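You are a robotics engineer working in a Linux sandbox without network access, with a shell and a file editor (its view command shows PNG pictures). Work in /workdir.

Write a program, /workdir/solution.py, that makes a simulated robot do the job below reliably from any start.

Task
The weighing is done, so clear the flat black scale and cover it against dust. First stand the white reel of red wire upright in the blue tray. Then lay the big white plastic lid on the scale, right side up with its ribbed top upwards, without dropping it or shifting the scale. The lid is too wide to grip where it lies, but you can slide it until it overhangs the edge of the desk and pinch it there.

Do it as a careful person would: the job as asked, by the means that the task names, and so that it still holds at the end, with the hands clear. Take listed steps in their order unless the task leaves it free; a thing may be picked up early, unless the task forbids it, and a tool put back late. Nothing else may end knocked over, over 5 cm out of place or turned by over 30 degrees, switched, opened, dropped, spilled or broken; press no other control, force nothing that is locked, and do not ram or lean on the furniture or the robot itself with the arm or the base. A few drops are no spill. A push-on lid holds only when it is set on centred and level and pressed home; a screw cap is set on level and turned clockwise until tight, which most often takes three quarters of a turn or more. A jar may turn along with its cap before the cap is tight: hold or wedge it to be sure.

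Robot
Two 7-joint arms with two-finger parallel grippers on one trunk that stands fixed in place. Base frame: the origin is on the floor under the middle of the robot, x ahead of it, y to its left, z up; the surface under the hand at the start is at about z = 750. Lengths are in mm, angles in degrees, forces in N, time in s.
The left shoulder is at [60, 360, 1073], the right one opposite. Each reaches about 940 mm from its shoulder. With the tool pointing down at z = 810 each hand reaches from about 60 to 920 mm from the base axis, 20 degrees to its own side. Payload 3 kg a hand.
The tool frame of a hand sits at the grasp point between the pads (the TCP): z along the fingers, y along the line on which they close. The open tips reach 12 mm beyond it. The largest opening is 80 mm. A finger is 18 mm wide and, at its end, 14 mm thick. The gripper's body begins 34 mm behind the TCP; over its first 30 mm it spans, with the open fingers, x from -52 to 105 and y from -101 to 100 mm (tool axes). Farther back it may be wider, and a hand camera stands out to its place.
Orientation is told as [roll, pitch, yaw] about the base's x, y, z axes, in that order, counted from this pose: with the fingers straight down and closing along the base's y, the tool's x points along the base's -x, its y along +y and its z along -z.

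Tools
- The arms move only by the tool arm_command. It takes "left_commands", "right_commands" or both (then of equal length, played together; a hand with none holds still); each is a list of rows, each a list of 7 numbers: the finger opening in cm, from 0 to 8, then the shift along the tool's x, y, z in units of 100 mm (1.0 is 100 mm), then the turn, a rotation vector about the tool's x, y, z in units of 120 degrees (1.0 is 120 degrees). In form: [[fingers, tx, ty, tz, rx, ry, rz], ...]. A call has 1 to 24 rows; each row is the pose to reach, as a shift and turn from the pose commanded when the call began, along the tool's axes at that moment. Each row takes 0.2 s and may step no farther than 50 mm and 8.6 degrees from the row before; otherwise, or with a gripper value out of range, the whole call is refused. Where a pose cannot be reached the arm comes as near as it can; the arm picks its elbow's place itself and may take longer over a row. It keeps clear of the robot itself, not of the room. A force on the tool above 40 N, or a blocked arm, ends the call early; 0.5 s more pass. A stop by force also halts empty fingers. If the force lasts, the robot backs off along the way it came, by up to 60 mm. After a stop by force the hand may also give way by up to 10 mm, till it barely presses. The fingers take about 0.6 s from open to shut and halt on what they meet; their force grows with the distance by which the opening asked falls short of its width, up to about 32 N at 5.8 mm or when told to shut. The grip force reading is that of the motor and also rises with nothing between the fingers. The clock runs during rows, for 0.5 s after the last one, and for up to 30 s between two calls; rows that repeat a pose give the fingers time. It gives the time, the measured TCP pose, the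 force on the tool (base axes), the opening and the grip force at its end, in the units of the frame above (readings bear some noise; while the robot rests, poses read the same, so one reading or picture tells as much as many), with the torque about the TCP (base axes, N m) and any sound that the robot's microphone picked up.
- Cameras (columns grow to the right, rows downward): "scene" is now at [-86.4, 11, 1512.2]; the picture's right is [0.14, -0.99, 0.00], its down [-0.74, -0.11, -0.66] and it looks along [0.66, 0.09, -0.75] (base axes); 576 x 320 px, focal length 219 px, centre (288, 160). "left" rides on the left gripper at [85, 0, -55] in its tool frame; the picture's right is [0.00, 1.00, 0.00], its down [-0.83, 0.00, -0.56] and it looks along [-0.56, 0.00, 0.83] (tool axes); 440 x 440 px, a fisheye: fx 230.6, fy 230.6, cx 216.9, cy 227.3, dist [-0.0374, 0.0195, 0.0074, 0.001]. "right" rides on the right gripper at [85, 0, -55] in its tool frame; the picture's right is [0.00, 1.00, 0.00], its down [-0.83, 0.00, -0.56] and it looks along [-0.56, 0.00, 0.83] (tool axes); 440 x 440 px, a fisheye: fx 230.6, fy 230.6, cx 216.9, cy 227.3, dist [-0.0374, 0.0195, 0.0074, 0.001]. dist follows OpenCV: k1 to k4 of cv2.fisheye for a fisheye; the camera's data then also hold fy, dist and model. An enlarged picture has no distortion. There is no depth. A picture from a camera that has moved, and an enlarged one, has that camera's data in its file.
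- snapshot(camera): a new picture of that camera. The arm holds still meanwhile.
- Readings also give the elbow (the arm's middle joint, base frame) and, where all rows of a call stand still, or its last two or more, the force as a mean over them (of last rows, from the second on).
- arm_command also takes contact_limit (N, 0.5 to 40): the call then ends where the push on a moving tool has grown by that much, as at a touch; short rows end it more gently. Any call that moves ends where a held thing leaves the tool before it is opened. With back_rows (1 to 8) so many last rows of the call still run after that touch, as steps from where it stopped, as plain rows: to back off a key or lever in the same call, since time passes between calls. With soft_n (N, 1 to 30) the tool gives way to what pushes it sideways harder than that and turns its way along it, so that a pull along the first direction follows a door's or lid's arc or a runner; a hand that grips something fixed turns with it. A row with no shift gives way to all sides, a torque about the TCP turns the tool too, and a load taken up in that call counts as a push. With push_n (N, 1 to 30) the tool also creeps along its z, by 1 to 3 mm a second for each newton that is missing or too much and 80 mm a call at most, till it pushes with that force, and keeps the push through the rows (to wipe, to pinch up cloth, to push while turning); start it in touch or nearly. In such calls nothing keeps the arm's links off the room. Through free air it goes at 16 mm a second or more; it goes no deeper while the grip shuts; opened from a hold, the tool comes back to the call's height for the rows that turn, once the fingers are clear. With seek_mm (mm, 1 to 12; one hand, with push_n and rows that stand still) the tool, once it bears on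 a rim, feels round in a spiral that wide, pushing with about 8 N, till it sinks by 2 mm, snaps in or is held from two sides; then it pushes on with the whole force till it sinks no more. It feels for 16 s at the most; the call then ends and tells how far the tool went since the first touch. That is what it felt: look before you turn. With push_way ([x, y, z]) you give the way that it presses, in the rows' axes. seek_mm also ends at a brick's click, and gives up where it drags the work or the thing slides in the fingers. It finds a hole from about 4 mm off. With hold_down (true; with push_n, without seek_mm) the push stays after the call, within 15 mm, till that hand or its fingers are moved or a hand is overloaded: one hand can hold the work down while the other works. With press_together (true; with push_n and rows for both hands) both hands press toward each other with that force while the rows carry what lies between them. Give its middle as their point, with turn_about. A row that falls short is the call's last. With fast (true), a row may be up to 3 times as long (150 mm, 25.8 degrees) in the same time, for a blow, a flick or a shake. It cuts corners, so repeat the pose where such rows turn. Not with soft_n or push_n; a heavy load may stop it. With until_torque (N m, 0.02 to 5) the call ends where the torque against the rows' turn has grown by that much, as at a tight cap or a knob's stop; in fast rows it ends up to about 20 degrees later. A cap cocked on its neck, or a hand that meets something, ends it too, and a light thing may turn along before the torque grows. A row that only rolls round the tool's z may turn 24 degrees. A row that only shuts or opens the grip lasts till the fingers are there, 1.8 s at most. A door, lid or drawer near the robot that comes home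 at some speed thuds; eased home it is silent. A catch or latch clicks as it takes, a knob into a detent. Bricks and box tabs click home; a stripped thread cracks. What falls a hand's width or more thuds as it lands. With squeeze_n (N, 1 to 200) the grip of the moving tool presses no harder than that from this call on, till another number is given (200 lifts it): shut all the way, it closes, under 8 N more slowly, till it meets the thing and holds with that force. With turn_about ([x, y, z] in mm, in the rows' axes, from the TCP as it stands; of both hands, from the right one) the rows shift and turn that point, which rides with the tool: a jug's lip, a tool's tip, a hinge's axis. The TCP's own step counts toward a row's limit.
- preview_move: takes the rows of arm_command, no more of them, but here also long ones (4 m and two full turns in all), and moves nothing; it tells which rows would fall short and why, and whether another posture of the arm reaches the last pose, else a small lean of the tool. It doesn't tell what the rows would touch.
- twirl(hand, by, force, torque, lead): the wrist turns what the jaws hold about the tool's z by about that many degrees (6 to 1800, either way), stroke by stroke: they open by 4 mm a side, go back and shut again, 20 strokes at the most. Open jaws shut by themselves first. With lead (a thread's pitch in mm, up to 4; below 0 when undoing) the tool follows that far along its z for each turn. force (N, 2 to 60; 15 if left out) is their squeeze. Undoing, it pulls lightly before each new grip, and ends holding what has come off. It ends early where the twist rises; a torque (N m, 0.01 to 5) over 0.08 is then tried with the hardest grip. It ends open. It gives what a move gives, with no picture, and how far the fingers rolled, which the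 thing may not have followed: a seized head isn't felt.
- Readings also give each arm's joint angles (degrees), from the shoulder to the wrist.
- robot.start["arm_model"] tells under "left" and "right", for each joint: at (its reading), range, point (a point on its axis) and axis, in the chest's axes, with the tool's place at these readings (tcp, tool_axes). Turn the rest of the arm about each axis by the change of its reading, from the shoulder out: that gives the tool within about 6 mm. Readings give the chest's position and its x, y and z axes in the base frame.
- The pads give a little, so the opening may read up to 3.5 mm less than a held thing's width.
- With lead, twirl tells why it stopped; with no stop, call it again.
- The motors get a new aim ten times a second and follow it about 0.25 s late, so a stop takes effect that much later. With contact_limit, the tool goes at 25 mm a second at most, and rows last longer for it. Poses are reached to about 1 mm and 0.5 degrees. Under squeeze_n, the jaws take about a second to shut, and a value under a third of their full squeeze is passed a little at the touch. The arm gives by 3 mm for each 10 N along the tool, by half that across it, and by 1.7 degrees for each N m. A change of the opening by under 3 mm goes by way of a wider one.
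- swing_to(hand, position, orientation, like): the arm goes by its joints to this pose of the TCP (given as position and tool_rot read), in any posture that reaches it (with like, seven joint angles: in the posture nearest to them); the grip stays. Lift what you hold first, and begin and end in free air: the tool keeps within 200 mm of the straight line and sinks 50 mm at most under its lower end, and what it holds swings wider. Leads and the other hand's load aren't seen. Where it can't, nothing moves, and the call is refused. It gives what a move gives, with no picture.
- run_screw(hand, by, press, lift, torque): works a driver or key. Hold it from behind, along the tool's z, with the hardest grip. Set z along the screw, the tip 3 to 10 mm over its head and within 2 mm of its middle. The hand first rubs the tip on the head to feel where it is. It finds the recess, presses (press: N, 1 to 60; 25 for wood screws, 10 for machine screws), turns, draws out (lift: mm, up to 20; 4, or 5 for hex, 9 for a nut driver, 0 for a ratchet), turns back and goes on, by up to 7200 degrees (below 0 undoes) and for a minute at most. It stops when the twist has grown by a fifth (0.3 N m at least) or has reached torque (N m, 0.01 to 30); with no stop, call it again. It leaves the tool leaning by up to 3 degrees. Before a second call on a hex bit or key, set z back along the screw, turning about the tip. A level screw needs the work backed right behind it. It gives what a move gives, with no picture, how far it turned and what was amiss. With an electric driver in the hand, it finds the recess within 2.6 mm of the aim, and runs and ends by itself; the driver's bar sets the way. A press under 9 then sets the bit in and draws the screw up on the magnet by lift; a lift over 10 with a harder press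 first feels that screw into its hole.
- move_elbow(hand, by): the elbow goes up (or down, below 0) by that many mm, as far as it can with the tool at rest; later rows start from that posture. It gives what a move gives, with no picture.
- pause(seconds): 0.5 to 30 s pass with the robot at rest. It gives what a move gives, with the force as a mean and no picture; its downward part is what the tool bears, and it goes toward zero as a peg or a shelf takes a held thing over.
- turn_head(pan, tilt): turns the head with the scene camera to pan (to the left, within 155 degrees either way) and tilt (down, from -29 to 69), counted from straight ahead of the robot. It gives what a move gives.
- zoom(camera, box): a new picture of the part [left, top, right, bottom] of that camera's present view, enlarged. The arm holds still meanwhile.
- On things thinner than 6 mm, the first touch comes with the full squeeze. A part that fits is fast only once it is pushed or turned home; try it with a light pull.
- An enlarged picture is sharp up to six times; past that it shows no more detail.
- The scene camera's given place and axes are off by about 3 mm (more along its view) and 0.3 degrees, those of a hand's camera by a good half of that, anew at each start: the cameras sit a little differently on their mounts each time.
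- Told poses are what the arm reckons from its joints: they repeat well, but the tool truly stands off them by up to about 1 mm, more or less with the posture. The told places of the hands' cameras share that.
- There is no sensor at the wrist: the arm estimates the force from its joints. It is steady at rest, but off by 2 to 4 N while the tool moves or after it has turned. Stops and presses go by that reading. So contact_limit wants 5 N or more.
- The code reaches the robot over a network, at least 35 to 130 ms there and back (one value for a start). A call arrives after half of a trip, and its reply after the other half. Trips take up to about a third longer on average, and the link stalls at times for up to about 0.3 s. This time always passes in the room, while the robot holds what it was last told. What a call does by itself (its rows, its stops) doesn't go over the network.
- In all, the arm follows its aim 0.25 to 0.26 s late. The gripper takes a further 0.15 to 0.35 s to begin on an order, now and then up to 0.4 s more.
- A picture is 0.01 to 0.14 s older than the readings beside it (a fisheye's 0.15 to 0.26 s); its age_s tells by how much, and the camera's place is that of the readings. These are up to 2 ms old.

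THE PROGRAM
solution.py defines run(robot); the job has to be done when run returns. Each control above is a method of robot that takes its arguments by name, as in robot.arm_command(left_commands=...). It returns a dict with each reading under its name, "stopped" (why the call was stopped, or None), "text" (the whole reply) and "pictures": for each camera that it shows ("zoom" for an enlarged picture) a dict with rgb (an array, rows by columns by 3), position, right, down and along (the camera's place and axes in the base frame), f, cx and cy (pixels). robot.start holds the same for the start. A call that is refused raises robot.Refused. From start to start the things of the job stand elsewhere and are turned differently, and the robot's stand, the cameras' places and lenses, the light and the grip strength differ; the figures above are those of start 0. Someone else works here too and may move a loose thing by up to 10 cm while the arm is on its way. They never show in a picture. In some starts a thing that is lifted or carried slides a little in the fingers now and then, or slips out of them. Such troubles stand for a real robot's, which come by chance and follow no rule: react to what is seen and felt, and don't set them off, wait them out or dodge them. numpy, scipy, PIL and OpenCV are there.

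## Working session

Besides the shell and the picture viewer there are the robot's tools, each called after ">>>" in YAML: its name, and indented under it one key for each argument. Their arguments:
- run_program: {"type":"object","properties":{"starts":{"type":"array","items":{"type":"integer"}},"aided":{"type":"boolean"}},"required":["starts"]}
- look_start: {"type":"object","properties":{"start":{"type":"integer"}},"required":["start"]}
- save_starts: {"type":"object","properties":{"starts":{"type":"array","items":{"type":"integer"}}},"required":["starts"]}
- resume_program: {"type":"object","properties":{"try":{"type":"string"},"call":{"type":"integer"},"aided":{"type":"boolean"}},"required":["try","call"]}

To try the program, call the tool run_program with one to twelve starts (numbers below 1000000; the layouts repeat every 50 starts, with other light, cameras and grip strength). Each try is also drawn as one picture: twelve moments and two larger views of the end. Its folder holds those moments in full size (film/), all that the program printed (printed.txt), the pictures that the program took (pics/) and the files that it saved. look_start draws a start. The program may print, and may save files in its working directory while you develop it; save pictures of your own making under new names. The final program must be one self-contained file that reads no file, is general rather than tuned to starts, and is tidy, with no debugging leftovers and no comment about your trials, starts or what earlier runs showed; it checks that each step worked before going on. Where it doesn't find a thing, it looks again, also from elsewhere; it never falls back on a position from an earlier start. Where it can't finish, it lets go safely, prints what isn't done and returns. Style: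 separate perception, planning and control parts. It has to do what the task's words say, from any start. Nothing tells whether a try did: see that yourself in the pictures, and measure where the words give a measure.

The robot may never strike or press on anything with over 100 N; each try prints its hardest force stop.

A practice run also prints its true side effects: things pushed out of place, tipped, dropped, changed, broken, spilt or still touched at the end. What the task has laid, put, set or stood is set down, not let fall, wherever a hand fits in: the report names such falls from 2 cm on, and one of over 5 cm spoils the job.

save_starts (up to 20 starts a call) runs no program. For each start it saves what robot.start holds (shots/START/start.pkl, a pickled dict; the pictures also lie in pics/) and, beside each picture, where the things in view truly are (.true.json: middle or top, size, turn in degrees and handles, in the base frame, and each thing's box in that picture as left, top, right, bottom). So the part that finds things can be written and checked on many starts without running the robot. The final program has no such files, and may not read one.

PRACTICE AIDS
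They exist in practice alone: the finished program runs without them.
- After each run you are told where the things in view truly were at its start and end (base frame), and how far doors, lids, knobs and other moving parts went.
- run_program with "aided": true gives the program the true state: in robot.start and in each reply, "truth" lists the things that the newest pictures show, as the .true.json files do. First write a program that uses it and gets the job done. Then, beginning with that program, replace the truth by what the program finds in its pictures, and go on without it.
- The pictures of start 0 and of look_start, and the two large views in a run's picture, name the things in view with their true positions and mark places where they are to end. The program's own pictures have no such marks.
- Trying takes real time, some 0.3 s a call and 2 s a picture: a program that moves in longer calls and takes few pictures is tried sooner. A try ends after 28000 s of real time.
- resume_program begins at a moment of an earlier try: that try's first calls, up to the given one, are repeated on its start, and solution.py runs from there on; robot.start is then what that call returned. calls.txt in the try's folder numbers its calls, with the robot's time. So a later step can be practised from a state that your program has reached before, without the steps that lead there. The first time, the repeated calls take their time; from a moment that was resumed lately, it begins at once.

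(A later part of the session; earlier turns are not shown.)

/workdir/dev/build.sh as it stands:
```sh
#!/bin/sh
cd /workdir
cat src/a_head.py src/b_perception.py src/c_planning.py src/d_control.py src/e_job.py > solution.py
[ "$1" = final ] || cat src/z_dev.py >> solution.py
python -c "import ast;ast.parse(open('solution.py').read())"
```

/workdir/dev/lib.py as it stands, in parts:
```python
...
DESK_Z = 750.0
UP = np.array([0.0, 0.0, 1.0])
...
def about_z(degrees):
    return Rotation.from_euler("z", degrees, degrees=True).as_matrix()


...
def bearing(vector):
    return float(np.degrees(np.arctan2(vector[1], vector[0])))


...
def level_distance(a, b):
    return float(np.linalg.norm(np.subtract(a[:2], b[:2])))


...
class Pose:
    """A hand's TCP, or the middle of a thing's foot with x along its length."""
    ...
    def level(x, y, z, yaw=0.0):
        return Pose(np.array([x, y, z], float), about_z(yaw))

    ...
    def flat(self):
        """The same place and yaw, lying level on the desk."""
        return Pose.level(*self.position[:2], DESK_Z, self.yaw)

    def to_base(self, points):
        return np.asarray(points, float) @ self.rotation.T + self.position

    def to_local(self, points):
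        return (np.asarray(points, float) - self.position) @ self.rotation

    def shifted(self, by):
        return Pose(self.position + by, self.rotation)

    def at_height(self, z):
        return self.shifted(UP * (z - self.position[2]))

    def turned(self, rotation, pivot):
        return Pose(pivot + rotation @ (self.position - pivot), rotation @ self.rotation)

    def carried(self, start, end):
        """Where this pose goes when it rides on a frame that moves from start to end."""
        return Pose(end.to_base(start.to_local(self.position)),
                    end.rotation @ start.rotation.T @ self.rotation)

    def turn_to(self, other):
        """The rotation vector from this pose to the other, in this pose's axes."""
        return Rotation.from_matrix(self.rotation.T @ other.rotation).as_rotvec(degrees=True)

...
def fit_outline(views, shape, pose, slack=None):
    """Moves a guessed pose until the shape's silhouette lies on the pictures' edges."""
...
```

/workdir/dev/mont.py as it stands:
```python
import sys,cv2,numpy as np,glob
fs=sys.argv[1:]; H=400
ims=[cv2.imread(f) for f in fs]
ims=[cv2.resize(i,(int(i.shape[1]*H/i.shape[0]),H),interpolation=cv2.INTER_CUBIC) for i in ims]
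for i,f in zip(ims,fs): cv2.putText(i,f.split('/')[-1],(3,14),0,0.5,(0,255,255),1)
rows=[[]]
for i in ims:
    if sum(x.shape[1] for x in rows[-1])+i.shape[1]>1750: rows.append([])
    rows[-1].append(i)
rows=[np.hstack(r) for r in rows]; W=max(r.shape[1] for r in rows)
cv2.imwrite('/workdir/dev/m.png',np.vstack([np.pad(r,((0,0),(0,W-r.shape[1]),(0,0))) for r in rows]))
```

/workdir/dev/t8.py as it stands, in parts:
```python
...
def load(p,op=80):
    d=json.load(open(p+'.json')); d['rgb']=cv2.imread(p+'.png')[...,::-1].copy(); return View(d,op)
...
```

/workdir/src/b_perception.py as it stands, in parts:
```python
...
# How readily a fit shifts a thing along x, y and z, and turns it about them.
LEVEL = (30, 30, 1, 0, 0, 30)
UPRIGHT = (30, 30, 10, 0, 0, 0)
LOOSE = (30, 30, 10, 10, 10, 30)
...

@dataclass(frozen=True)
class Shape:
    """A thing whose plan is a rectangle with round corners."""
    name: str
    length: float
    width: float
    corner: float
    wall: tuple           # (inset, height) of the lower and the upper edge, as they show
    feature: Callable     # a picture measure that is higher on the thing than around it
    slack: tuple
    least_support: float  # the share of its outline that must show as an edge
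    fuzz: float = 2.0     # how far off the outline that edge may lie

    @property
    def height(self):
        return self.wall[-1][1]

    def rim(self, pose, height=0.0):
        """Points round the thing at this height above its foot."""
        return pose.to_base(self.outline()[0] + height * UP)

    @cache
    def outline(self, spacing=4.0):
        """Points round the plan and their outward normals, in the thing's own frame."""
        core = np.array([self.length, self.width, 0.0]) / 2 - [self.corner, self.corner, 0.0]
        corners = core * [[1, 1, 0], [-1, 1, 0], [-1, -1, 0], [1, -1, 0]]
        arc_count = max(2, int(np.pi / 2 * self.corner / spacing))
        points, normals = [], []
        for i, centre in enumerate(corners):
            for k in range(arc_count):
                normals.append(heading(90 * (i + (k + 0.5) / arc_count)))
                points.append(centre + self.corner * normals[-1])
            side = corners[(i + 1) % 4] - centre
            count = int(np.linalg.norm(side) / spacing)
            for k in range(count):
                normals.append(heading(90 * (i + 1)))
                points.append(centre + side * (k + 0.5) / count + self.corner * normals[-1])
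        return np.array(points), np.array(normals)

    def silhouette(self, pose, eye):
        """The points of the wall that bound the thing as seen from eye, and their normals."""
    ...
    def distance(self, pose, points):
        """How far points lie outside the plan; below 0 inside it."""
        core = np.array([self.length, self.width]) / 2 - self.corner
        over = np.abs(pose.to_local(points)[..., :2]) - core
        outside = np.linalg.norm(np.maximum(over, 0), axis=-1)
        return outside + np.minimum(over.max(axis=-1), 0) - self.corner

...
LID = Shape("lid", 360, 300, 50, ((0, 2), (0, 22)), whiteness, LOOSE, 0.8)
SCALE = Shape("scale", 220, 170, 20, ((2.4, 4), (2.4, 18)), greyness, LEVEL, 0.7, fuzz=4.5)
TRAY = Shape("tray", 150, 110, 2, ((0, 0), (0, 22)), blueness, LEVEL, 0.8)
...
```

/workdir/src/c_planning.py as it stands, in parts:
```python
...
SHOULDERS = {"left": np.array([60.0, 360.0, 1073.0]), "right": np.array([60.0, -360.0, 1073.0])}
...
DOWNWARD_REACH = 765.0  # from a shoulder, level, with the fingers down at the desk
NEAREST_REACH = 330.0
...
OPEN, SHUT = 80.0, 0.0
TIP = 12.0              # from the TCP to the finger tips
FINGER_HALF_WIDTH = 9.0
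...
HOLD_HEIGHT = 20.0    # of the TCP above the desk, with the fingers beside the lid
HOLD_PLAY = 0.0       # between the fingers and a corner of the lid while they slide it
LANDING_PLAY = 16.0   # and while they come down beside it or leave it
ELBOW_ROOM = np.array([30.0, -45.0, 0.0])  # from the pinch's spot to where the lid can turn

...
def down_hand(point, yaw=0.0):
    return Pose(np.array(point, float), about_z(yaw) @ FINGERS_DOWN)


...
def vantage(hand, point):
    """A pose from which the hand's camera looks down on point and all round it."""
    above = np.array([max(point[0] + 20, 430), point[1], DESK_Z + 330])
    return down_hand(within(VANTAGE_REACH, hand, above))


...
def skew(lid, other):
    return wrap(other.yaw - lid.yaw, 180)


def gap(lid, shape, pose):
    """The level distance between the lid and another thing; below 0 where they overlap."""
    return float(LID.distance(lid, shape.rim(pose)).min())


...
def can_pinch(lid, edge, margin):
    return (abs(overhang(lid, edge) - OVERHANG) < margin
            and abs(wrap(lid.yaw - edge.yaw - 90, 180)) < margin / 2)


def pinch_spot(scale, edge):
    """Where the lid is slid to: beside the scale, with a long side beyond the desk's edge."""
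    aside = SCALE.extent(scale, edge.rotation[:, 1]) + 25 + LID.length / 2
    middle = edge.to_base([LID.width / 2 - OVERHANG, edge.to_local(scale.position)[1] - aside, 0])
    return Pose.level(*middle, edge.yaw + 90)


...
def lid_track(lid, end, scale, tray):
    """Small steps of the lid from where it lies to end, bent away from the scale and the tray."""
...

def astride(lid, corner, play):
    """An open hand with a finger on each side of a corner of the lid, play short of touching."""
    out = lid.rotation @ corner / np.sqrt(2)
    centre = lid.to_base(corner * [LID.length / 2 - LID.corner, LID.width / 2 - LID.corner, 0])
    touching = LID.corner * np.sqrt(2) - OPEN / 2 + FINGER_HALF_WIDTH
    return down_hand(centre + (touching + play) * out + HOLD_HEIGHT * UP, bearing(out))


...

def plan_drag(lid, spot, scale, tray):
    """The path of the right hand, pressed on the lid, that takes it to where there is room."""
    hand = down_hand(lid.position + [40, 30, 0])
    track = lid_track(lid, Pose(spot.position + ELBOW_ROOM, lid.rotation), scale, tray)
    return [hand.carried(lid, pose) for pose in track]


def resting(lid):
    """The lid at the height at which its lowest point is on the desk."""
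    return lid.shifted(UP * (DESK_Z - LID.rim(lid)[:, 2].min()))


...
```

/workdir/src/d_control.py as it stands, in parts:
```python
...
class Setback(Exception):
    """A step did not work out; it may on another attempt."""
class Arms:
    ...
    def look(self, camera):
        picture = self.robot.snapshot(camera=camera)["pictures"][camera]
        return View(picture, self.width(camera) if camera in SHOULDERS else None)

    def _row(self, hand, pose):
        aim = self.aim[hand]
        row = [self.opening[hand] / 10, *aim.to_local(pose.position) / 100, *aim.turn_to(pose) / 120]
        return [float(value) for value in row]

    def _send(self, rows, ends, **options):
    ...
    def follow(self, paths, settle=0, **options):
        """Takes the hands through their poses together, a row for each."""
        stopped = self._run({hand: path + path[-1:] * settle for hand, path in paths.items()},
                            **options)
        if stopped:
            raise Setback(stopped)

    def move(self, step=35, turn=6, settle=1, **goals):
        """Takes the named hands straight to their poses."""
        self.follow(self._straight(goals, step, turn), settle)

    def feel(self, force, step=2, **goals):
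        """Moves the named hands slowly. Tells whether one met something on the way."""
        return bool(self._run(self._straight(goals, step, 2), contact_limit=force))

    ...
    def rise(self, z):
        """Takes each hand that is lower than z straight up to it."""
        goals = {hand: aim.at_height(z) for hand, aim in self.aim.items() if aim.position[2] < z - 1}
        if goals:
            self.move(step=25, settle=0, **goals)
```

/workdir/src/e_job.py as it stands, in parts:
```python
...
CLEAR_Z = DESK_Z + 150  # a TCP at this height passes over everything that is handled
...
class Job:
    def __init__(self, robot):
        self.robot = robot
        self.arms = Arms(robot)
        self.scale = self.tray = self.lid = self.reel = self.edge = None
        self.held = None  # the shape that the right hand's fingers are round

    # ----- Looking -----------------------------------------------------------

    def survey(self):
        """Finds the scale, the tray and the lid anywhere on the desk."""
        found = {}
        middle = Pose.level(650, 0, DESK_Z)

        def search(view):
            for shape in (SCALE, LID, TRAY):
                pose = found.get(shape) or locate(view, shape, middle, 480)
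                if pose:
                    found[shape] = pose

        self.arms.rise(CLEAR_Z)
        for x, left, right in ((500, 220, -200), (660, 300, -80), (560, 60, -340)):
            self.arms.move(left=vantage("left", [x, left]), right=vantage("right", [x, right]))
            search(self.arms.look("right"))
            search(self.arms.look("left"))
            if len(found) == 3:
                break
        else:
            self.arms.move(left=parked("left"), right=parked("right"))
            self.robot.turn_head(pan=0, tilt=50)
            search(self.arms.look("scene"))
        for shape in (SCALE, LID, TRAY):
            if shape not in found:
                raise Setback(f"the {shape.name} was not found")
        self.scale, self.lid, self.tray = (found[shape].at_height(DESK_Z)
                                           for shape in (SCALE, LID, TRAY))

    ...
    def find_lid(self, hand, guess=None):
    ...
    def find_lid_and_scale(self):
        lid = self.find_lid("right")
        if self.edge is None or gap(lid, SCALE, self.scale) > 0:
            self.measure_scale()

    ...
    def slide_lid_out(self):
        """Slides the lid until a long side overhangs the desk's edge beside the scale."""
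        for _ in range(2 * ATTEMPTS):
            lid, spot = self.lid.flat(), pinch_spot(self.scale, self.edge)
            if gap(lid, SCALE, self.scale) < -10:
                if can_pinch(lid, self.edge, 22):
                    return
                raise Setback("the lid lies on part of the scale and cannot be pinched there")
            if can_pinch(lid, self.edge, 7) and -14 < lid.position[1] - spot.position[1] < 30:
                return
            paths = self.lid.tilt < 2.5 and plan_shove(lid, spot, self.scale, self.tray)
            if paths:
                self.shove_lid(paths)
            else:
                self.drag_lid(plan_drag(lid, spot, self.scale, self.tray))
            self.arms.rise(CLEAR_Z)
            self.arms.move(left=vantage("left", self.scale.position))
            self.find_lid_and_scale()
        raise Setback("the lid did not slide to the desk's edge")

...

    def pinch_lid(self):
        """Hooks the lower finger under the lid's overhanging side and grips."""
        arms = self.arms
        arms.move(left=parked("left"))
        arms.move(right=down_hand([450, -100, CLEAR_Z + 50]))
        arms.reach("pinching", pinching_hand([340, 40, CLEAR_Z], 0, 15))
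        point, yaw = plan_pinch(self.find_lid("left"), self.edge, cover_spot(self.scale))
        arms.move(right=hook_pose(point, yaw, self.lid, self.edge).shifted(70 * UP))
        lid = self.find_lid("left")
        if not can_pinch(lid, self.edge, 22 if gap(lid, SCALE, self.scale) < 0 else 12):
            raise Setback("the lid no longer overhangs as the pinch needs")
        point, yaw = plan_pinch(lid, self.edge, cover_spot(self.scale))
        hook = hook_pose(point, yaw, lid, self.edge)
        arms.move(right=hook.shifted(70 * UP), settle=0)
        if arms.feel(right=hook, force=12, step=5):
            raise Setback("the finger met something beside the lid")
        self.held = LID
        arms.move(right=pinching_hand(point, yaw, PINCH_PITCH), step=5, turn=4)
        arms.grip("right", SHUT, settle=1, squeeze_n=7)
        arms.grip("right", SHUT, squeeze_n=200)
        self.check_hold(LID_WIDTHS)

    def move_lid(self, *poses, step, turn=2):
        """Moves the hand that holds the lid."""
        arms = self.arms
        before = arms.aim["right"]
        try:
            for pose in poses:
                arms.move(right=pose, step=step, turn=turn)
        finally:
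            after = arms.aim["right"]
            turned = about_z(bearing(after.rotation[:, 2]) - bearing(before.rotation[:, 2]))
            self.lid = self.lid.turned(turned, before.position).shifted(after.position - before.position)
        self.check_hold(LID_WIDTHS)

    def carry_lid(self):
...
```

```bash
cd /workdir; python - <<'E'
def sub(p,*pairs):
    s=open(p).read()
    for a,b in pairs:
        assert s.count(a)==1,(p,a,s.count(a))
        s=s.replace(a,b)
    open(p,'w').write(s)
s=open('src/c_planning.py').read()
i,j=s.index('def astride('),s.index('def plan_drag(')
new='''@dataclass(frozen=True)
class Hold:
    """Two hands astride opposite corners of the lid, with a finger on each side of each."""
    corner: tuple   # the signs of the left hand's corner in the lid's frame
    opening: float

    def poses(self, lid, play=0.0):
        """The hands' poses, play short of touching the lid."""
        core = np.array([LID.length / 2 - LID.corner, LID.width / 2 - LID.corner, 0])
        touching = np.sqrt(LID.corner ** 2 - (self.opening / 2) ** 2) + FINGER_HALF_WIDTH
        poses = {}
        for hand, side in (("left", 1), ("right", -1)):
            signs = side * np.array([*self.corner, 0])
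            out = lid.rotation @ signs / np.sqrt(2)
            point = lid.to_base(signs * core) + (touching + play) * out + HOLD_HEIGHT * UP
            poses[hand] = down_hand(point, bearing(out))
        return poses

    def fits(self, lid, scale, tray, play=0.0):
        """Whether the hands reach the lid, with their fingers clear of the scale and the tray."""
        hands = self.poses(lid, play)
        fingers = np.vstack([pose.to_base(np.outer((-1, 1), [0, self.opening / 2 + 7, 0]))
                             for pose in hands.values()])
        reaches = [level_distance(hands[hand].position, SHOULDERS[hand]) for hand in hands]
        return (NEAREST_REACH < min(reaches) and max(reaches) < DOWNWARD_REACH
                and hands["left"].position[1] > hands["right"].position[1] + 130
                and SCALE.distance(scale, fingers).min() > 16
                and TRAY.distance(tray, fingers).min() > 16)

    def paths(self, track):
        """For each hand: where it lands, how it takes the lid along the track, where it leaves."""
        stages = [self.poses(track[0], LANDING_PLAY), *map(self.poses, track),
                  self.poses(track[-1], LANDING_PLAY)]
        paths = {}
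        for hand, shoulder in SHOULDERS.items():
            path = [stage[hand] for stage in stages]
            middle = path[len(path) // 2]
            if middle.rotation[:, 0] @ (middle.position - shoulder) > 0:
                path = [pose.turned(about_z(180), pose.position) for pose in path]
            paths[hand] = path
        return paths


def plan_shove(lid, spot, scale, tray):
    """A hold and a track by which two hands bring the lid much nearer to spot, or None."""
    def way_left(pose):
        return level_distance(pose.position, spot.position) + 3.5 * abs(skew(pose, spot))

    turn = skew(lid, spot)
    turns = (turn, turn - 180 * np.sign(turn)) if abs(turn) > 60 else (turn,)
    tracks = [lid_track(lid, Pose.level(*end, lid.yaw + turn), scale, tray)
              for turn, end in product(turns, (spot.position, spot.position + ELBOW_ROOM))]
    best, least = None, max(way_left(lid) - 40, way_left(lid) / 2)
    for opening in HOLD_OPENINGS:
        for corner, whole in product(product((1, -1), (1, -1)), tracks):
            hold = Hold(corner, opening)
            track = list(takewhile(lambda pose: hold.fits(pose, scale, tray), whole))
            while track and not hold.fits(track[-1], scale, tray, LANDING_PLAY):
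                track.pop()
            if track and way_left(track[-1]) < least and hold.fits(lid, scale, tray, LANDING_PLAY):
                best, least = (hold, track), way_left(track[-1])
        if best:
            break
    return best


'''
open('src/c_planning.py','w').write(s[:i]+new+s[j:])
sub('src/c_planning.py',("""HOLD_PLAY = 0.0       # between the fingers and a corner of the lid while they slide it
LANDING_PLAY = 16.0   # and while they come down beside it or leave it
""","""HOLD_OPENINGS = (OPEN, 50.0, 24.0)  # a wide one guides the lid best, a narrow one needs less room
LANDING_PLAY = 16.0   # between the fingers and the lid while they come down beside it
"""))
sub('src/b_perception.py',("LEVEL = (30, 30, 1, 0, 0, 30)\n","SLIDING = (30, 30, 0, 0, 0, 30)\nLEVEL = (30, 30, 1, 0, 0, 30)\n"))
E
dev/build.sh final; cp solution.py dev/lib.py
cat > dev/t7.py <<'E'
import sys,time,json; sys.path.insert(0,'/workdir/dev')
from lib import *
rng=np.random.default_rng(int(sys.argv[1]) if len(sys.argv)>1 else 0)
from collections import Counter
def sim(xs,ys,lid):
    scale=Pose.level(xs+rng.normal(-2,2),ys+rng.normal(0,1.5),750,90); edge=Pose.level(xs-160,ys,750,0); tray=Pose.level(xs+280,ys-270,750,90)
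    spot=pinch_spot(scale,edge); seq=''
    for i in range(8):
        if can_pinch(lid,edge,7) and -14<lid.position[1]-spot.position[1]<30: break
        P=plan_shove(lid,spot,scale,tray)
        if P: lid=P[1][-1]; seq+={80:'S',50:'m',24:'n'}[int(P[0].opening)]
        else: p=plan_drag(lid,spot,scale,tray); lid=lid.carried(p[0],p[-1]); seq+='D'
        lid=Pose.level(*(lid.position+rng.normal(0,1.5,3))[:2],750,lid.yaw+rng.normal(0,.7))
    return seq
for s in range(30):
    T={t['name']:t for c in ('scene','right') for t in json.load(open(f'shots/{s}/pics/000_{c}.true.json'))['things']}
    c,l=T['parts scale']['centre'],T['box lid']; lid=Pose.level(*l['centre'][:2],750,l['yaw'])
    print(s,c[:2],(lid.position-c)[:2],l['yaw']%180,'tilt',l['tilt'],'gap',round(gap(lid,SCALE,Pose.level(*c,90))),round(gap(lid,TRAY,Pose.level(c[0]+280,c[1]-270,750,90))),sim(*c[:2],lid))
C=Counter(); t0=time.time()
for k in range(250):
    xs,ys=rng.choice([510,560,610]),rng.choice([170,220,270])
    scale=Pose.level(xs,ys,750,90); tray=Pose.level(xs+280,ys-270,750,90)
    lid=Pose.level(xs+rng.uniform(-55,60),ys+rng.uniform(-480,-290),750,rng.choice([0,90,90])+rng.uniform(-28,28))
    if gap(lid,SCALE,scale)<5 or gap(lid,TRAY,tray)<3: continue
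    seq=sim(xs,ys,lid); C[seq]+=1
    if 'D' in seq: print(xs,ys,(lid.position-scale.position).round(),round(lid.yaw),seq)
print(C,time.time()-t0)
E
python dev/t7.py
```

```text
0 [560.0, 170.0] [  15. -364.] 105.0 tilt 0 gap 53 58 S
1 [510.0, 220.0] [ -24. -400.] 76.0 tilt 0 gap 92 71 S
2 [560.0, 220.0] [  10. -406.] 94.0 tilt 0 gap 111 69 S
3 [610.0, 220.0] [  -3. -466.] 94.0 tilt 0 gap 170 86 S
4 [510.0, 170.0] [ -31. -331.] 79.0 tilt 0 gap 30 83 S
5 [560.0, 270.0] [ -21. -385.] 73.0 tilt 0 gap 72 62 S
6 [510.0, 220.0] [  -9. -469.] 78.0 tilt 0 gap 162 61 S
7 [610.0, 220.0] [  17. -458.] 5.0 tilt 0 gap 192 37 SS
8 [510.0, 170.0] [ -33. -377.] 179.0 tilt 0 gap 116 76 SS
9 [610.0, 270.0] [   1. -389.] 95.0 tilt 0 gap 92 77 S
10 [560.0, 220.0] [  -1. -408.] 66.0 tilt 0 gap 89 32 S
11 [560.0, 220.0] [  32. -339.] 80.0 tilt 0 gap 34 22 DS
12 [510.0, 270.0] [  11. -341.] 92.0 tilt 0 gap 49 64 S
13 [610.0, 220.0] [   5. -342.] 9.0 tilt 0 gap 70 37 SS
14 [560.0, 220.0] [  48. -453.] 94.0 tilt 0 gap 161 34 S
15 [560.0, 220.0] [  -1. -423.] 170.0 tilt 0 gap 147 31 SS
16 [560.0, 170.0] [  39. -449.] 98.0 tilt 0 gap 152 49 S
17 [560.0, 220.0] [ -19. -383.] 101.0 tilt 0 gap 76 97 S
18 [510.0, 170.0] [ -17. -470.] 84.0 tilt 0 gap 173 79 S
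19 [510.0, 270.0] [  42. -472.] 89.0 tilt 0 gap 180 31 S
20 [510.0, 220.0] [   6. -340.] 93.0 tilt 0 gap 47 69 S
21 [560.0, 220.0] [  -1. -437.] 81.0 tilt 0 gap 133 57 S
22 [560.0, 170.0] [ -52. -459.] 89.0 tilt 5 gap 169 125 S
23 [510.0, 220.0] [ -32. -467.] 97.0 tilt 0 gap 166 120 S
24 [560.0, 220.0] [   9. -332.] 101.0 tilt 0 gap 27 60 S
25 [610.0, 220.0] [ -10. -316.] 86.0 tilt 0 gap 22 76 S
26 [610.0, 220.0] [   0. -359.] 107.0 tilt 0 gap 45 70 S
27 [560.0, 270.0] [  40. -467.] 87.0 tilt 0 gap 172 28 S
28 [610.0, 220.0] [ -17. -438.] 104.0 tilt 0 gap 128 108 S
29 [610.0, 270.0] [   5. -371.] 177.0 tilt 0 gap 107 35 SS
610 170 [  37. -389.    0.] 108 DS
510 220 [  19. -342.    0.] 67 DS
610 220 [  28. -351.    0.] 9 DSS
610 170 [  31. -353.    0.] 70 DS
610 220 [  14. -317.    0.] 18 DSS
560 270 [ -22. -325.    0.] 23 DSS
560 220 [ -33. -349.    0.] 66 DS
610 220 [  41. -335.    0.] 76 DS
610 220 [ -40. -318.    0.] 70 DS
510 270 [ -15. -298.    0.] -19 DSS
560 270 [  43. -316.    0.] 81 DS
510 270 [   7. -343.    0.] 65 DS
610 170 [  50. -402.    0.] 23 DSS
610 220 [  42. -339.    0.] 0 DSS
510 220 [  36. -335.    0.] 76 DS
Counter({'S': 140, 'SS': 52, 'DS': 9, 'DSS': 6, 'n': 3, 'mS': 1, 'SSS': 1}) 10.256462574005127
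```

```bash
cd /workdir; for r in 023_start8 024_start8 025_start8; do echo == $r; awk '/^def run\(robot\)/{n=NR} {l[NR]=$0} END{for(i=n;i<=NR;i++)print l[i]}' runs/$r/solution.py | cut -c1-210 | head -22; head -c 1500 runs/$r/printed.txt | cut -c1-150; done; grep -h -B3 "passed its limit" runs/02[27]*/log.txt runs/031*/log.txt | grep -E "limit|drag|slide" | sed -E 's/ w[0-9.]+ g[0-9]+//g' | cut -c1-200 | head -20
```

```text
== 023_start8
def run(robot):
    a=Arms(robot); a.opening.update(left=0,right=0)
    lid=Pose.level(477.3,-207.1,750,-0.5); scale=Pose.level(509,169.3,750,90); edge=Pose.level(350.6,169.3,750,0); tray=Pose.level(786.6,-100.4,750,90)
    paths=plan_stroke(lid,pinch_spot(scale,edge),scale,tray)
    paths={h:[p.shifted(a.aim[h].position-paths[h][0].position*[1,1,0]-UP*paths[h][0].position[2]) for p in paths[h]] for h in paths}
    print(len(paths['left']), [p.position.round(1).tolist() for p in paths['left'][:8]])
    for i in range(0,16,2):
        try: a.follow({h:paths[h][i:i+2] for h in paths})
        except Setback as s: print(s)
        show(a.reading)
        if a.reading['stopped']:
            print(a.reading['text']); break
    robot.snapshot(camera='scene'); robot.snapshot(camera='left'); robot.snapshot(camera='right')
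24 [[495.8, -82.8, 785.9], [500.6, -82.1, 785.9], [505.3, -81.6, 785.9], [510.0, -81.2, 785.9], [514.7, -81.0, 785.9], [519.3, -80.9, 785.9], [523.9, 
t65.0 l [500.3, -82.0, 785.8] [0.0, 0.0, 20.1] w0.0 g28 F[-5.7, -0.6, 6.0] T[0.05, -0.09, 0.15] r [596.6, -334.0, 785.6] [-0.1, -0.3, 20.6] w0.0 g28 F
stopped in row 2 (left hand): the force on the tool passed its limit at 40 N (the readings are from after the stop); the commanded pose is now the mea
t65.9 l [501.3, -81.7, 786.0] [0.0, 0.0, 19.8] w12.7 g0 F[-0.7, -0.1, -1.1] T[-0.05, -0.02, 0.08] r [595.1, -335.1, 785.7] [0.0, 0.0, 19.9] w0.0 g29 F
time: 65.9
left_position: [501.3, -81.7, 786.0]
left_tool_rot: [0.0, 0.0, 19.8]
left_wrist_force: [-0.7, -0.1, -1.1]
left_torque: [-0.05, -0.02, 0.08]
left_width: 12.7
left_gripper_force: 0.0
left_joint angles: [31.9, 39.0, 13.1, 108.9, -14.8, 33.8, 74.4]
left_elbow: [272.2, 206.1, 1268.0]
right_position: [595.1, -335.1, 785.7]
right_tool_rot: [0.0, 0.0, 19.9]
right_wrist_force: [-0.7, -1.5, -2.0]
right_torque: [0.15, 0.01, -0.15]
right_width: 0.0
right_gripper_force: 28.8
right_joint angles: [14.2, 28.6, -10.2, 128.6, 12.1, 23.8, -25.7]
right_elbow: [279.0, -320.2, 1312.0]
left joints allow a turn about the tool's z of: [310.0, -90.0]
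right joints allow a turn about the tool's z of: [170.0, -230.0]
ches
== 024_start8
def run(robot):
    a=Arms(robot)
    lid=Pose.level(477.3,-207.1,750,-0.5); scale=Pose.level(509,169.3,750,90); edge=Pose.level(350.6,169.3,750,0); tray=Pose.level(786.6,-100.4,750,90)
    P=plan_stroke(lid,pinch_spot(scale,edge),scale,tray)
    a.opening.update(left=OPEN_TEST,right=OPEN_TEST)
    a.move(**{h:P[h][0].at_height(812) for h in P},settle=4)
    for h in P: a.feel(h,P[h][0].at_height(773),force=5)
    paths={h:[p.at_height(a.pose(h).position[2]-3.2) for p in P[h]] for h in P}
    a.move(**{h:paths[h][0] for h in P}); show(a.reading)
    for k in range(6):
        try: a.follow({h:paths[h][::1 if k%2==0 else -1] for h in paths},settle=0)
        except Setback as s: show(a.reading); break
        r=robot.snapshot(camera='scene'); a.reading['truth']=r['truth']
        show(a.reading)
OPEN_TEST=16
t65.5 l [495.4, -82.3, 785.9] 22.1 w16.1 g0 F[-2.6, -1.7, 5.0] r [599.1, -332.2, 785.7] 22.4 w15.8 g0 F[-3.3, 1.1, 6.9]  [([478.0, -207.0], 179.0)]
t70.9 l [590.7, -99.3, 785.6] -22.3 w16.1 g0 F[-3.0, -0.9, 4.9] r [489.0, -350.3, 785.7] -22.2 w15.8 g0 F[2.4, 0.6, 7.7]  [([490.0, -176.0], 136.0)]
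t76.5 l [497.9, -81.1, 785.8] 22.3 w15.8 g0 F[2.6, -1.2, 4.3] r [598.4, -332.0, 785.6] 22.1 w16.1 g0 F[-0.8, -0.5, 6.8]  [([478.0, -206.0], 179.0)]
t82.0 l [590.9, -98.7, 785.7] -22.3 w16.1 g1 F[-4.1, 0.8, 6.4] r [489.3, -350.6, 785.6] -22.3 w16.1 g1 F[3.0, -3.6, 8.0]  [([488.0, -177.0], 141.0)]
t87.5 l [504.0, -79.8, 785.8] 19.7 w16.1 g0 F[0.1, -1.2, 1.5] r [593.5, -336.1, 785.6] 19.7 w15.8 g0 F[-1.2, -0.1, 1.0] stopped in row 24 (right hand)
== 025_start8
def run(robot):
    a=Arms(robot)
    def truth():
        r=robot.snapshot(camera='scene')
        t=[t for t in r['truth'] if t['name']=='box lid'][0]
        return Pose.level(*t['centre'][:2],750,wrap(t['yaw']+45,180)-45)
    a.rise(850)
    for name,opening,tilt,depth in VARIANTS:
        res=[]
        for k in range(8):
            lid=truth()
            end=Pose.level(500,-180,750,-45 if lid.yaw>-22 else 0)
            turn=end.yaw-lid.yaw
            pts=press_points(lid,-turn/2)
            T=Rotation.from_euler('xy',tilt,degrees=True).as_matrix()
            H={h:Pose(np.array(pts[h]),down_hand(pts[h],-turn/2).rotation@T) for h in pts}
            n=23
            P={h:[H[h].carried(lid,lid.towards(end,s)) for s in np.arange(n+1)/n] for h in H}
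            a.opening.update(left=opening,right=opening)
            a.move(**{h:P[h][0].at_height(800) for h in P},settle=0,step=30)
            for h in P: a.feel(h,P[h][0].at_height(773),force=5)
            paths={h:[p.at_height(a.pose(h).position[2]-depth) for p in P[h]] for h in P}
tilt y
    F[6.7, 6.2] lag 8 err 9
   row 22 (right w0 3 F[5.5, 9.9] lag 7 err 8
    F[5.5, 5.9] lag 3 err 5
   row 12 (right w0 0 F[4.5, 10.2] lag 25 err 2
   row 12 (right w0 0 F[4.2, 6.7] lag 15 err 1
    F[6.0, 7.4] lag -0 err 2
    F[5.6, 8.4] lag 0 err 1
    F[6.2, 7.4] lag -0 err 1
tilt xy
    F[5.3, 8.9] lag 0 err 1
    F[5.8, 5.8] lag 3 err 3
    F[4.4, 8.1] lag 1 err 4
    F[3.5, 7.4] lag 1 err 1
    F[5.6, 8.4] lag 4 err 4
    F[4.9, 5.4] lag -0 err 1
   row 24 (right w0 0 F[5.8, 9.5] lag 6 err 4
    F[3.2, 7.3] lag 5 err 10
light flat open
    F[2.8, 3.1] lag 8 err 5
   row 13 (left  w16 16 F[3.8, 2.5] lag 33 err 3
    F[2.8, 1.6] lag 19 err 12
   row 3 (right  w16 16 F[0.9, 1.9] lag 26 err 11
   row 5 (right  w16 16 F[2.2, 2.1] lag 25 err 11
   row 6 (right  w16 16 F[1.8, 3.2] lag 25 err 10
   row 7 (right  w16 16 F[0.6, 4.4] lag 24 err 9
   row 3 (right  w16 16 F[2.1, 2.8] lag 24 err 8
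48 t77 move<stroke<slide_lid_out l [614.1, 25.0, 785.9] F[0.7, 1.5, 8.8] q[24, 41, 7, 103, -8, 35, 58] | r [713.6, -225.7, 785.4] F[-0.8, -2.9, 4.5] q[16, 44, -4, 98, 4, 38, -12]  
49 t79 stroke<slide_lid_out<cover_scale l [631.8, 29.3, 785.8] F[-1.7, 2.2, 6.4] q[21, 43, 9, 99, -10, 37, 46] | r [676.7, -237.2, 785.8] F[0.0, -0.2, -1.9] q[18, 38, -6, 108, 7, 33, -3] stopped in ro
74 t130 move<stroke<slide_lid_out l [566.4, 44.9, 781.6] F[-0.1, 0.2, 6.3] q[18, 36, 12, 115, -14, 30, 63] | r [665.1, -205.9, 785.5] F[-2.2, -0.8, 5.4] q[23, 38, -9, 109, 10, 32, -13]  
75 t134 stroke<slide_lid_out<cover_scale l [597.6, 60.8, 781.7] F[1.9, -1.5, -0.6] q[12, 39, 16, 110, -18, 32, 41] | r [601.5, -209.6, 785.8] F[-2.6, -1.1, 1.1] q[29, 31, -13, 123, 15, 26, 4] stopped 
88 t158 move<stroke<slide_lid_out l [592.2, 68.3, 781.7] F[-2.9, 1.8, 6.9] q[13, 37, 14, 112, -17, 31, 50] | r [643.5, -195.8, 785.5] F[0.8, 2.9, 5.8] q[28, 36, -11, 113, 13, 31, -4]  
89 t161 stroke<slide_lid_out<cover_scale l [621.3, 69.0, 782.6] F[-1.1, -1.1, 1.7] q[10, 41, 17, 106, -20, 35, 33] | r [589.8, -198.7, 785.5] F[-1.5, 1.4, 4.9] q[33, 31, -15, 124, 17, 25, 12] stopped 
38 t64 move<stroke<slide_lid_out l [495.8, -82.8, 785.6] F[-4.2, 1.2, 6.0] q[32, 38, 12, 109, -14, 33, 77] | r [599.2, -332.4, 785.6] F[-1.5, -0.5, 4.6] q[13, 29, -9, 127, 11, 24, -27]  
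39 t65 stroke<slide_lid_out<cover_scale l [507.5, -80.8, 785.7] F[-2.4, 0.5, -0.2] q[31, 39, 13, 108, -15, 34, 72] | r [590.7, -337.1, 785.9] F[-0.8, -0.2, -1.3] q[14, 28, -10, 129, 12, 23, -24] stopp
52 t90 move<stroke<slide_lid_out l [494.2, -83.2, 785.6] F[-0.5, -0.1, 4.5] q[32, 38, 12, 110, -14, 32, 77] | r [595.9, -332.1, 785.6] F[-4.1, 0.6, 6.2] q[14, 28, -10, 128, 12, 23, -27]  
53 t93 stroke<slide_lid_out<cover_scale l [527.6, -82.1, 785.8] F[-0.4, 0.4, 1.5] q[29, 41, 15, 104, -16, 36, 62] | r [567.4, -348.0, 785.5] F[-1.5, 1.0, 3.8] q[16, 25, -12, 134, 15, 20, -18] stopped 
66 t119 move<stroke<slide_lid_out l [482.0, -71.1, 785.9] F[-0.1, 3.5, 6.3] q[30, 36, 14, 113, -17, 31, 75] | r [568.9, -326.9, 781.5] F[-2.1, -0.1, 6.4] q[17, 26, -11, 133, 15, 20, -26]  
67 t121 stroke<slide_lid_out<cover_scale l [497.9, -70.8, 786.2] F[-0.8, -0.4, -1.2] q[28, 38, 16, 111, -18, 33, 67] | r [554.0, -332.9, 781.8] F[-0.5, -0.4, 0.3] q[19, 25, -13, 136, 17, 19, -20] stop
92 t171 move<stroke<slide_lid_out l [474.6, -51.5, 782.0] F[1.8, 1.2, 4.6] q[23, 36, 20, 117, -24, 30, 80] | r [561.1, -306.5, 785.5] F[-5.3, 0.2, 8.3] q[31, 27, -22, 134, 26, 22, -31]  
93 t174 stroke<slide_lid_out<cover_scale l [497.8, -38.4, 781.9] F[-0.3, 0.3, -0.2] q[18, 37, 23, 115, -27, 32, 61] | r [506.4, -307.2, 785.9] F[-1.8, -0.6, 1.5] q[36, 22, -24, 144, 30, 17, -17] stopp
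106 t199 move<stroke<slide_lid_out l [497.1, -30.7, 781.6] F[0.5, 2.5, 6.3] q[17, 37, 22, 116, -27, 31, 69] | r [542.7, -296.7, 785.5] F[-1.2, 0.5, 8.7] q[37, 26, -25, 137, 30, 21, -24]  
107 t201 stroke<slide_lid_out<cover_scale l [515.9, -29.5, 781.8] F[-1.9, 2.2, 7.2] q[14, 39, 25, 113, -29, 33, 56] | r [502.5, -298.0, 785.7] F[0.1, 1.2, 2.5] q[41, 22, -26, 144, 34, 17, -13] stopped
38 snapshot right look<lid_is_unmoved<drag_lid
39 t59 move<drag_lid<slide_lid_out r [548.6, -260.1, 782.0] F[-1.3, 2.2, 5.8] q[16, 24, -4, 136, 5, 19, 7]  
40 t60 slide_lid<drag_lid<slide_lid_out r [553.2, -248.9, 782.4] F[-0.4, 0.4, -0.1] q[17, 25, -4, 134, 5, 19, 8] stopped in row 5 (right hand): the force on the tool passed its limit at 40 N (the read
49 snapshot right look<lid_is_unmoved<drag_lid
```

```bash
cd /workdir; grep -E "slide_lid<|lid \(|feel<" runs/027_start22/log.txt | sed -E 's/ w[0-9.]+ g[0-9]+//g; s/q\[[^]]*\]//g' | cut -c1-170 | head -16; python dev/mont.py shots/22/pics/000_scene.png shots/22/pics/000_right.png shots/11/pics/000_right.png
```

```text
     lid ([509.1, -289.3, 749.8], 88.8, 'tilt 4.8 seen 1.00 sup 1.00 spr 0.33') ('TRUE', [508.0, -289.0, 761.0], 89.0, 5, [730.0, 791.0])
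12 t19 feel<pick_reel<stand_reel_in_tray r [596.0, 205.7, 798.9] F[-0.3, 0.8, -0.7]   
21 t32 feel<set_reel_down<stand_reel_in_tray r [836.2, -105.9, 783.3] F[0.6, -1.3, 1.0]  stopped in row 21 (right hand): the force on the tool changed by as much as was a
     lid ([508.9, -290.1, 749.8], 88.8, 'tilt 4.9 seen 1.00 sup 1.00 spr 0.37') ('TRUE', [508.0, -289.0, 761.0], 89.0, 5, [730.0, 791.0])
36 t58 feel<drag_lid<slide_lid_out r [548.5, -259.7, 782.1] F[-0.3, 1.7, 0.3]  stopped in row 18 (right hand): the force on the tool changed by as much as was asked; the 
40 t60 slide_lid<drag_lid<slide_lid_out r [553.2, -248.9, 782.4] F[-0.4, 0.4, -0.1]  stopped in row 5 (right hand): the force on the tool passed its limit at 40 N (the re
     lid ([513.6, -280.7, 751.3], 88.6, 'tilt 0.4 seen 1.00 sup 1.00 spr 0.37') ('TRUE', [513.0, -279.0, 762.0], 88.0, 0, [750.0, 773.0])
51 t77 feel<shove_lid<slide_lid_out l [378.2, -108.2, 770.6] F[-0.6, 0.0, 0.0]  | r [649.2, -453.0, 770.0] F[1.3, -0.6, 0.0]   
55 t84 slide_lid<shove_lid<slide_lid_out l [379.8, 14.3, 770.9] F[-1.9, 0.2, 1.3]  | r [641.8, -305.2, 770.4] F[1.2, -1.1, 0.1]   
     lid ([509.5, -151.7, 751.6], 91.8, 'tilt 0.5 seen 1.00 sup 1.00 spr 0.37') ('TRUE', [510.0, -151.0, 762.0], 92.0, 0, [750.0, 773.0])
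     lid ([511.7, -152.0, 751.2], 91.8, 'tilt 0.3 seen 1.00 sup 1.00 spr 0.37') ('TRUE', [510.0, -151.0, 762.0], 92.0, 0, [750.0, 773.0])
     lid ([511.7, -151.4, 751.1], 91.8, 'tilt 0.4 seen 1.00 sup 0.98 spr 0.37') ('TRUE', [510.0, -151.0, 762.0], 92.0, 0, [750.0, 773.0])
70 t113 feel<pinch_lid<cover_scale r [362.6, -157.0, 772.1] F[0.2, -1.0, -0.5]   
     lid ([510.4, -151.2, 798.3], 92.1, 'tilt 4.2 seen 1.00 sup 0.98 spr 0.36') ('TRUE', [509.0, -151.0, 809.0], 92.0, 4, [787.0, 831.0])
     lid ([510.1, -151.2, 794.3], 92.0, 'tilt 4.8 seen 1.00 sup 0.98 spr 0.36') ('TRUE', [509.0, -151.0, 805.0], 92.0, 4, [782.0, 828.0])
     lid ([514.0, 134.4, 793.0], 90.2, 'tilt 4.7 seen 1.00 sup 0.98 spr 0.35') ('TRUE', [513.0, 135.0, 804.0], 90.0, 5, [780.0, 828.0])
```

View /workdir/dev/m.png

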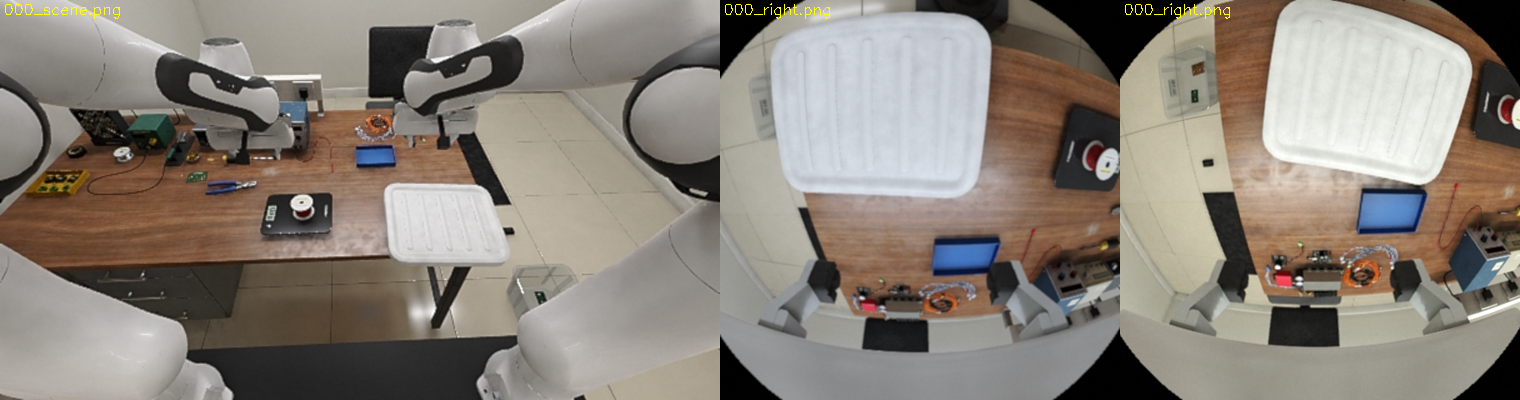

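```bash
cd /workdir; cat > dev/sub.py <<'E'
def sub(p,*pairs):
    s=open(p).read()
    for a,b in pairs:
        assert s.count(a)==1,(p,a,s.count(a))
        s=s.replace(a,b)
    open(p,'w').write(s)
def between(p,a,b,new):
    s=open(p).read(); i=s.index(a); j=s.index(b,i); open(p,'w').write(s[:i]+new+s[j:])
E
python - <<'E'
exec(open('dev/sub.py').read())
sub('src/c_planning.py',
("""        touching = np.sqrt(LID.corner ** 2 - (self.opening / 2) ** 2) + FINGER_HALF_WIDTH
""","""        radius = np.sqrt((LID.corner + play) ** 2 - (self.opening / 2) ** 2) + FINGER_HALF_WIDTH
"""),
("(touching + play) * out","radius * out"),
("LANDING_PLAY = 16.0 ","LANDING_PLAY = 11.0 "),
("(OPEN, 50.0, 24.0)","(OPEN, 50.0, 16.0)"))
between('src/c_planning.py','def plan_drag(','def resting(','''def plan_drag(lid, spot, scale, tray):
    """From where to where the right hand, pressed on the lid, draws it a little towards room."""
    hand = down_hand(lid.position + [40, 30, 0])
    track = lid_track(lid, Pose(spot.position + ELBOW_ROOM, lid.rotation), scale, tray)
    return hand, hand.carried(lid, track[:6][-1])


''')
between('src/e_job.py','            paths = self.lid.tilt < 2.5','    def pinch_lid(','''            shove = self.lid.tilt < 2.5 and plan_shove(lid, spot, self.scale, self.tray)
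            if shove:
                self.shove_lid(*shove)
            else:
                self.drag_lid(*plan_drag(lid, spot, self.scale, self.tray))
            self.clear_hands()
            self.arms.move(left=vantage("left", self.scale.position))
            self.find_lid_and_scale()
        raise Setback("the lid did not slide to the desk's edge")

    def shove_lid(self, hold, track):
        """Sets the hands astride two corners of the lid and slides it along between them."""
        arms, paths = self.arms, hold.paths(track)
        landings = {hand: path[0] for hand, path in paths.items()}
        arms.opening.update(left=hold.opening, right=hold.opening)
        arms.move(**{hand: pose.at_height(CLEAR_Z) for hand, pose in landings.items()})
        arms.move(**{hand: pose.shifted(35 * UP) for hand, pose in landings.items()}, step=25)
        if self.lid_has_moved() or arms.feel(**landings, force=8, step=5) or self.lid_has_moved():
            return
        arms.move(**{hand: path[1] for hand, path in paths.items()}, step=4, settle=0)
        before = arms.aim["right"]
        try:
            arms.follow({hand: path[2:-1] for hand, path in paths.items()}, settle=2)
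        finally:
            self.lid = self.lid.carried(before, arms.aim["right"])
        arms.move(**{hand: path[-1] for hand, path in paths.items()}, step=5, settle=0)

    def drag_lid(self, start, end):
        """Presses the right hand's finger tips on the lid and draws it along."""
        arms = self.arms
        top = DESK_Z + LID.height + TIP
        arms.move(right=start.at_height(CLEAR_Z), left=vantage("left", self.scale.position))
        arms.move(right=start.at_height(top + 28), step=25)
        if arms.feel(right=start.at_height(top - 12), force=5) and not self.lid_has_moved():
            pressing = arms.pose("right").position[2] - 3.2
            arms.move(right=start.at_height(pressing))
            arms.feel(right=end.at_height(pressing), force=20, step=3)

    def lid_has_moved(self):
        """Checks, with both hands' cameras, whether somebody has moved the lid meanwhile.

        Where a look from above has shown an alarm to be false, it is not raised again.
        """
        if self.alarm and level_distance(self.alarm.position, self.lid.position) < 5:
            return False
        views = [self.arms.look(hand) for hand in SHOULDERS]
        fit = fit_outline(views, LID, self.lid.flat(), SLIDING)
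        moved = fit.support < 0.45 or level_distance(fit.pose.position, self.lid.position) > 14
        self.alarm = self.lid if moved else None
        return moved

''')
sub('src/e_job.py',
("""        self.held = None  # the shape that the right hand's fingers are round
""","""        self.held = None   # the shape that the right hand's fingers are round
        self.alarm = None  # where the lid was to be when it last seemed to have been moved

    def clear_hands(self):
        \"\"\"Takes the empty hands up, to open wide as they next move.\"\"\"
        self.arms.rise(CLEAR_Z)
        self.arms.opening.update(left=OPEN, right=OPEN)
"""),
("""        self.arms.rise(CLEAR_Z)
        for x, left""","""        self.clear_hands()
        for x, left"""),
("""            arms.rise(CLEAR_Z)
            self.find_lid("right", goal)""","""            self.clear_hands()
            self.find_lid("right", goal)"""),
("""                self.arms.rise(CLEAR_Z)
                return True""","""                self.clear_hands()
                return True"""),
("""            self.lid = self.lid.turned(turned, before.position).shifted(after.position - before.position)
""","""            self.lid = self.lid.turned(turned, before.position)
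            self.lid = self.lid.shifted(after.position - before.position)
"""))
sub('src/d_control.py',
("""        row = [self.opening[hand] / 10, *aim.to_local(pose.position) / 100, *aim.turn_to(pose) / 120]
        return [float(value) for value in row]
""","""        shift, turn = aim.to_local(pose.position) / 100, aim.turn_to(pose) / 120
        return [float(value) for value in (self.opening[hand] / 10, *shift, *turn)]
"""),
("""        goals = {hand: aim.at_height(z) for hand, aim in self.aim.items() if aim.position[2] < z - 1}
""","""        goals = {hand: aim.at_height(z) for hand, aim in self.aim.items()
                 if aim.position[2] < z - 1}
"""))
E
sed -i "s/{80:'S',50:'m',24:'n'}/{80:'S',50:'m',16:'n'}/" dev/t7.py
dev/build.sh final; cp solution.py dev/lib.py; python dev/t7.py | awk 'NR>30 || /[Dmn]S*$/'; awk 'length>100{print FILENAME": "FNR}' src/[a-e]*.py
```

```text
11 [560.0, 220.0] [  32. -339.] 80.0 tilt 0 gap 34 22 n
25 [610.0, 220.0] [ -10. -316.] 86.0 tilt 0 gap 22 76 m
510 170 [   3. -330.    0.] 67 DDS
510 220 [  19. -342.    0.] 67 DS
610 220 [  28. -351.    0.] 9 DSS
610 170 [  31. -353.    0.] 70 DS
610 220 [  14. -317.    0.] 18 DSS
560 270 [ -22. -325.    0.] 23 DSS
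560 220 [ -33. -349.    0.] 66 DS
610 220 [  41. -335.    0.] 76 Dn
510 270 [ -15. -298.    0.] -19 DSS
610 170 [   4. -409.    0.] 21 DSS
610 170 [  56. -314.    0.] 89 DS
510 270 [   7. -343.    0.] 65 DS
610 170 [  50. -402.    0.] 23 DDSS
610 220 [ -30. -332.    0.] 66 DS
610 170 [  57. -376.    0.] 99 DS
610 220 [  42. -339.    0.] 0 DSS
510 220 [  36. -335.    0.] 76 Dn
Counter({'S': 138, 'SS': 49, 'DS': 7, 'DSS': 6, 'n': 5, 'Dn': 2, 'DDS': 1, 'mS': 1, 'SSS': 1, 'DDSS': 1}) 6.4489641189575195
```

```bash
cd /workdir; dev/build.sh
```

```text
(no output)
```

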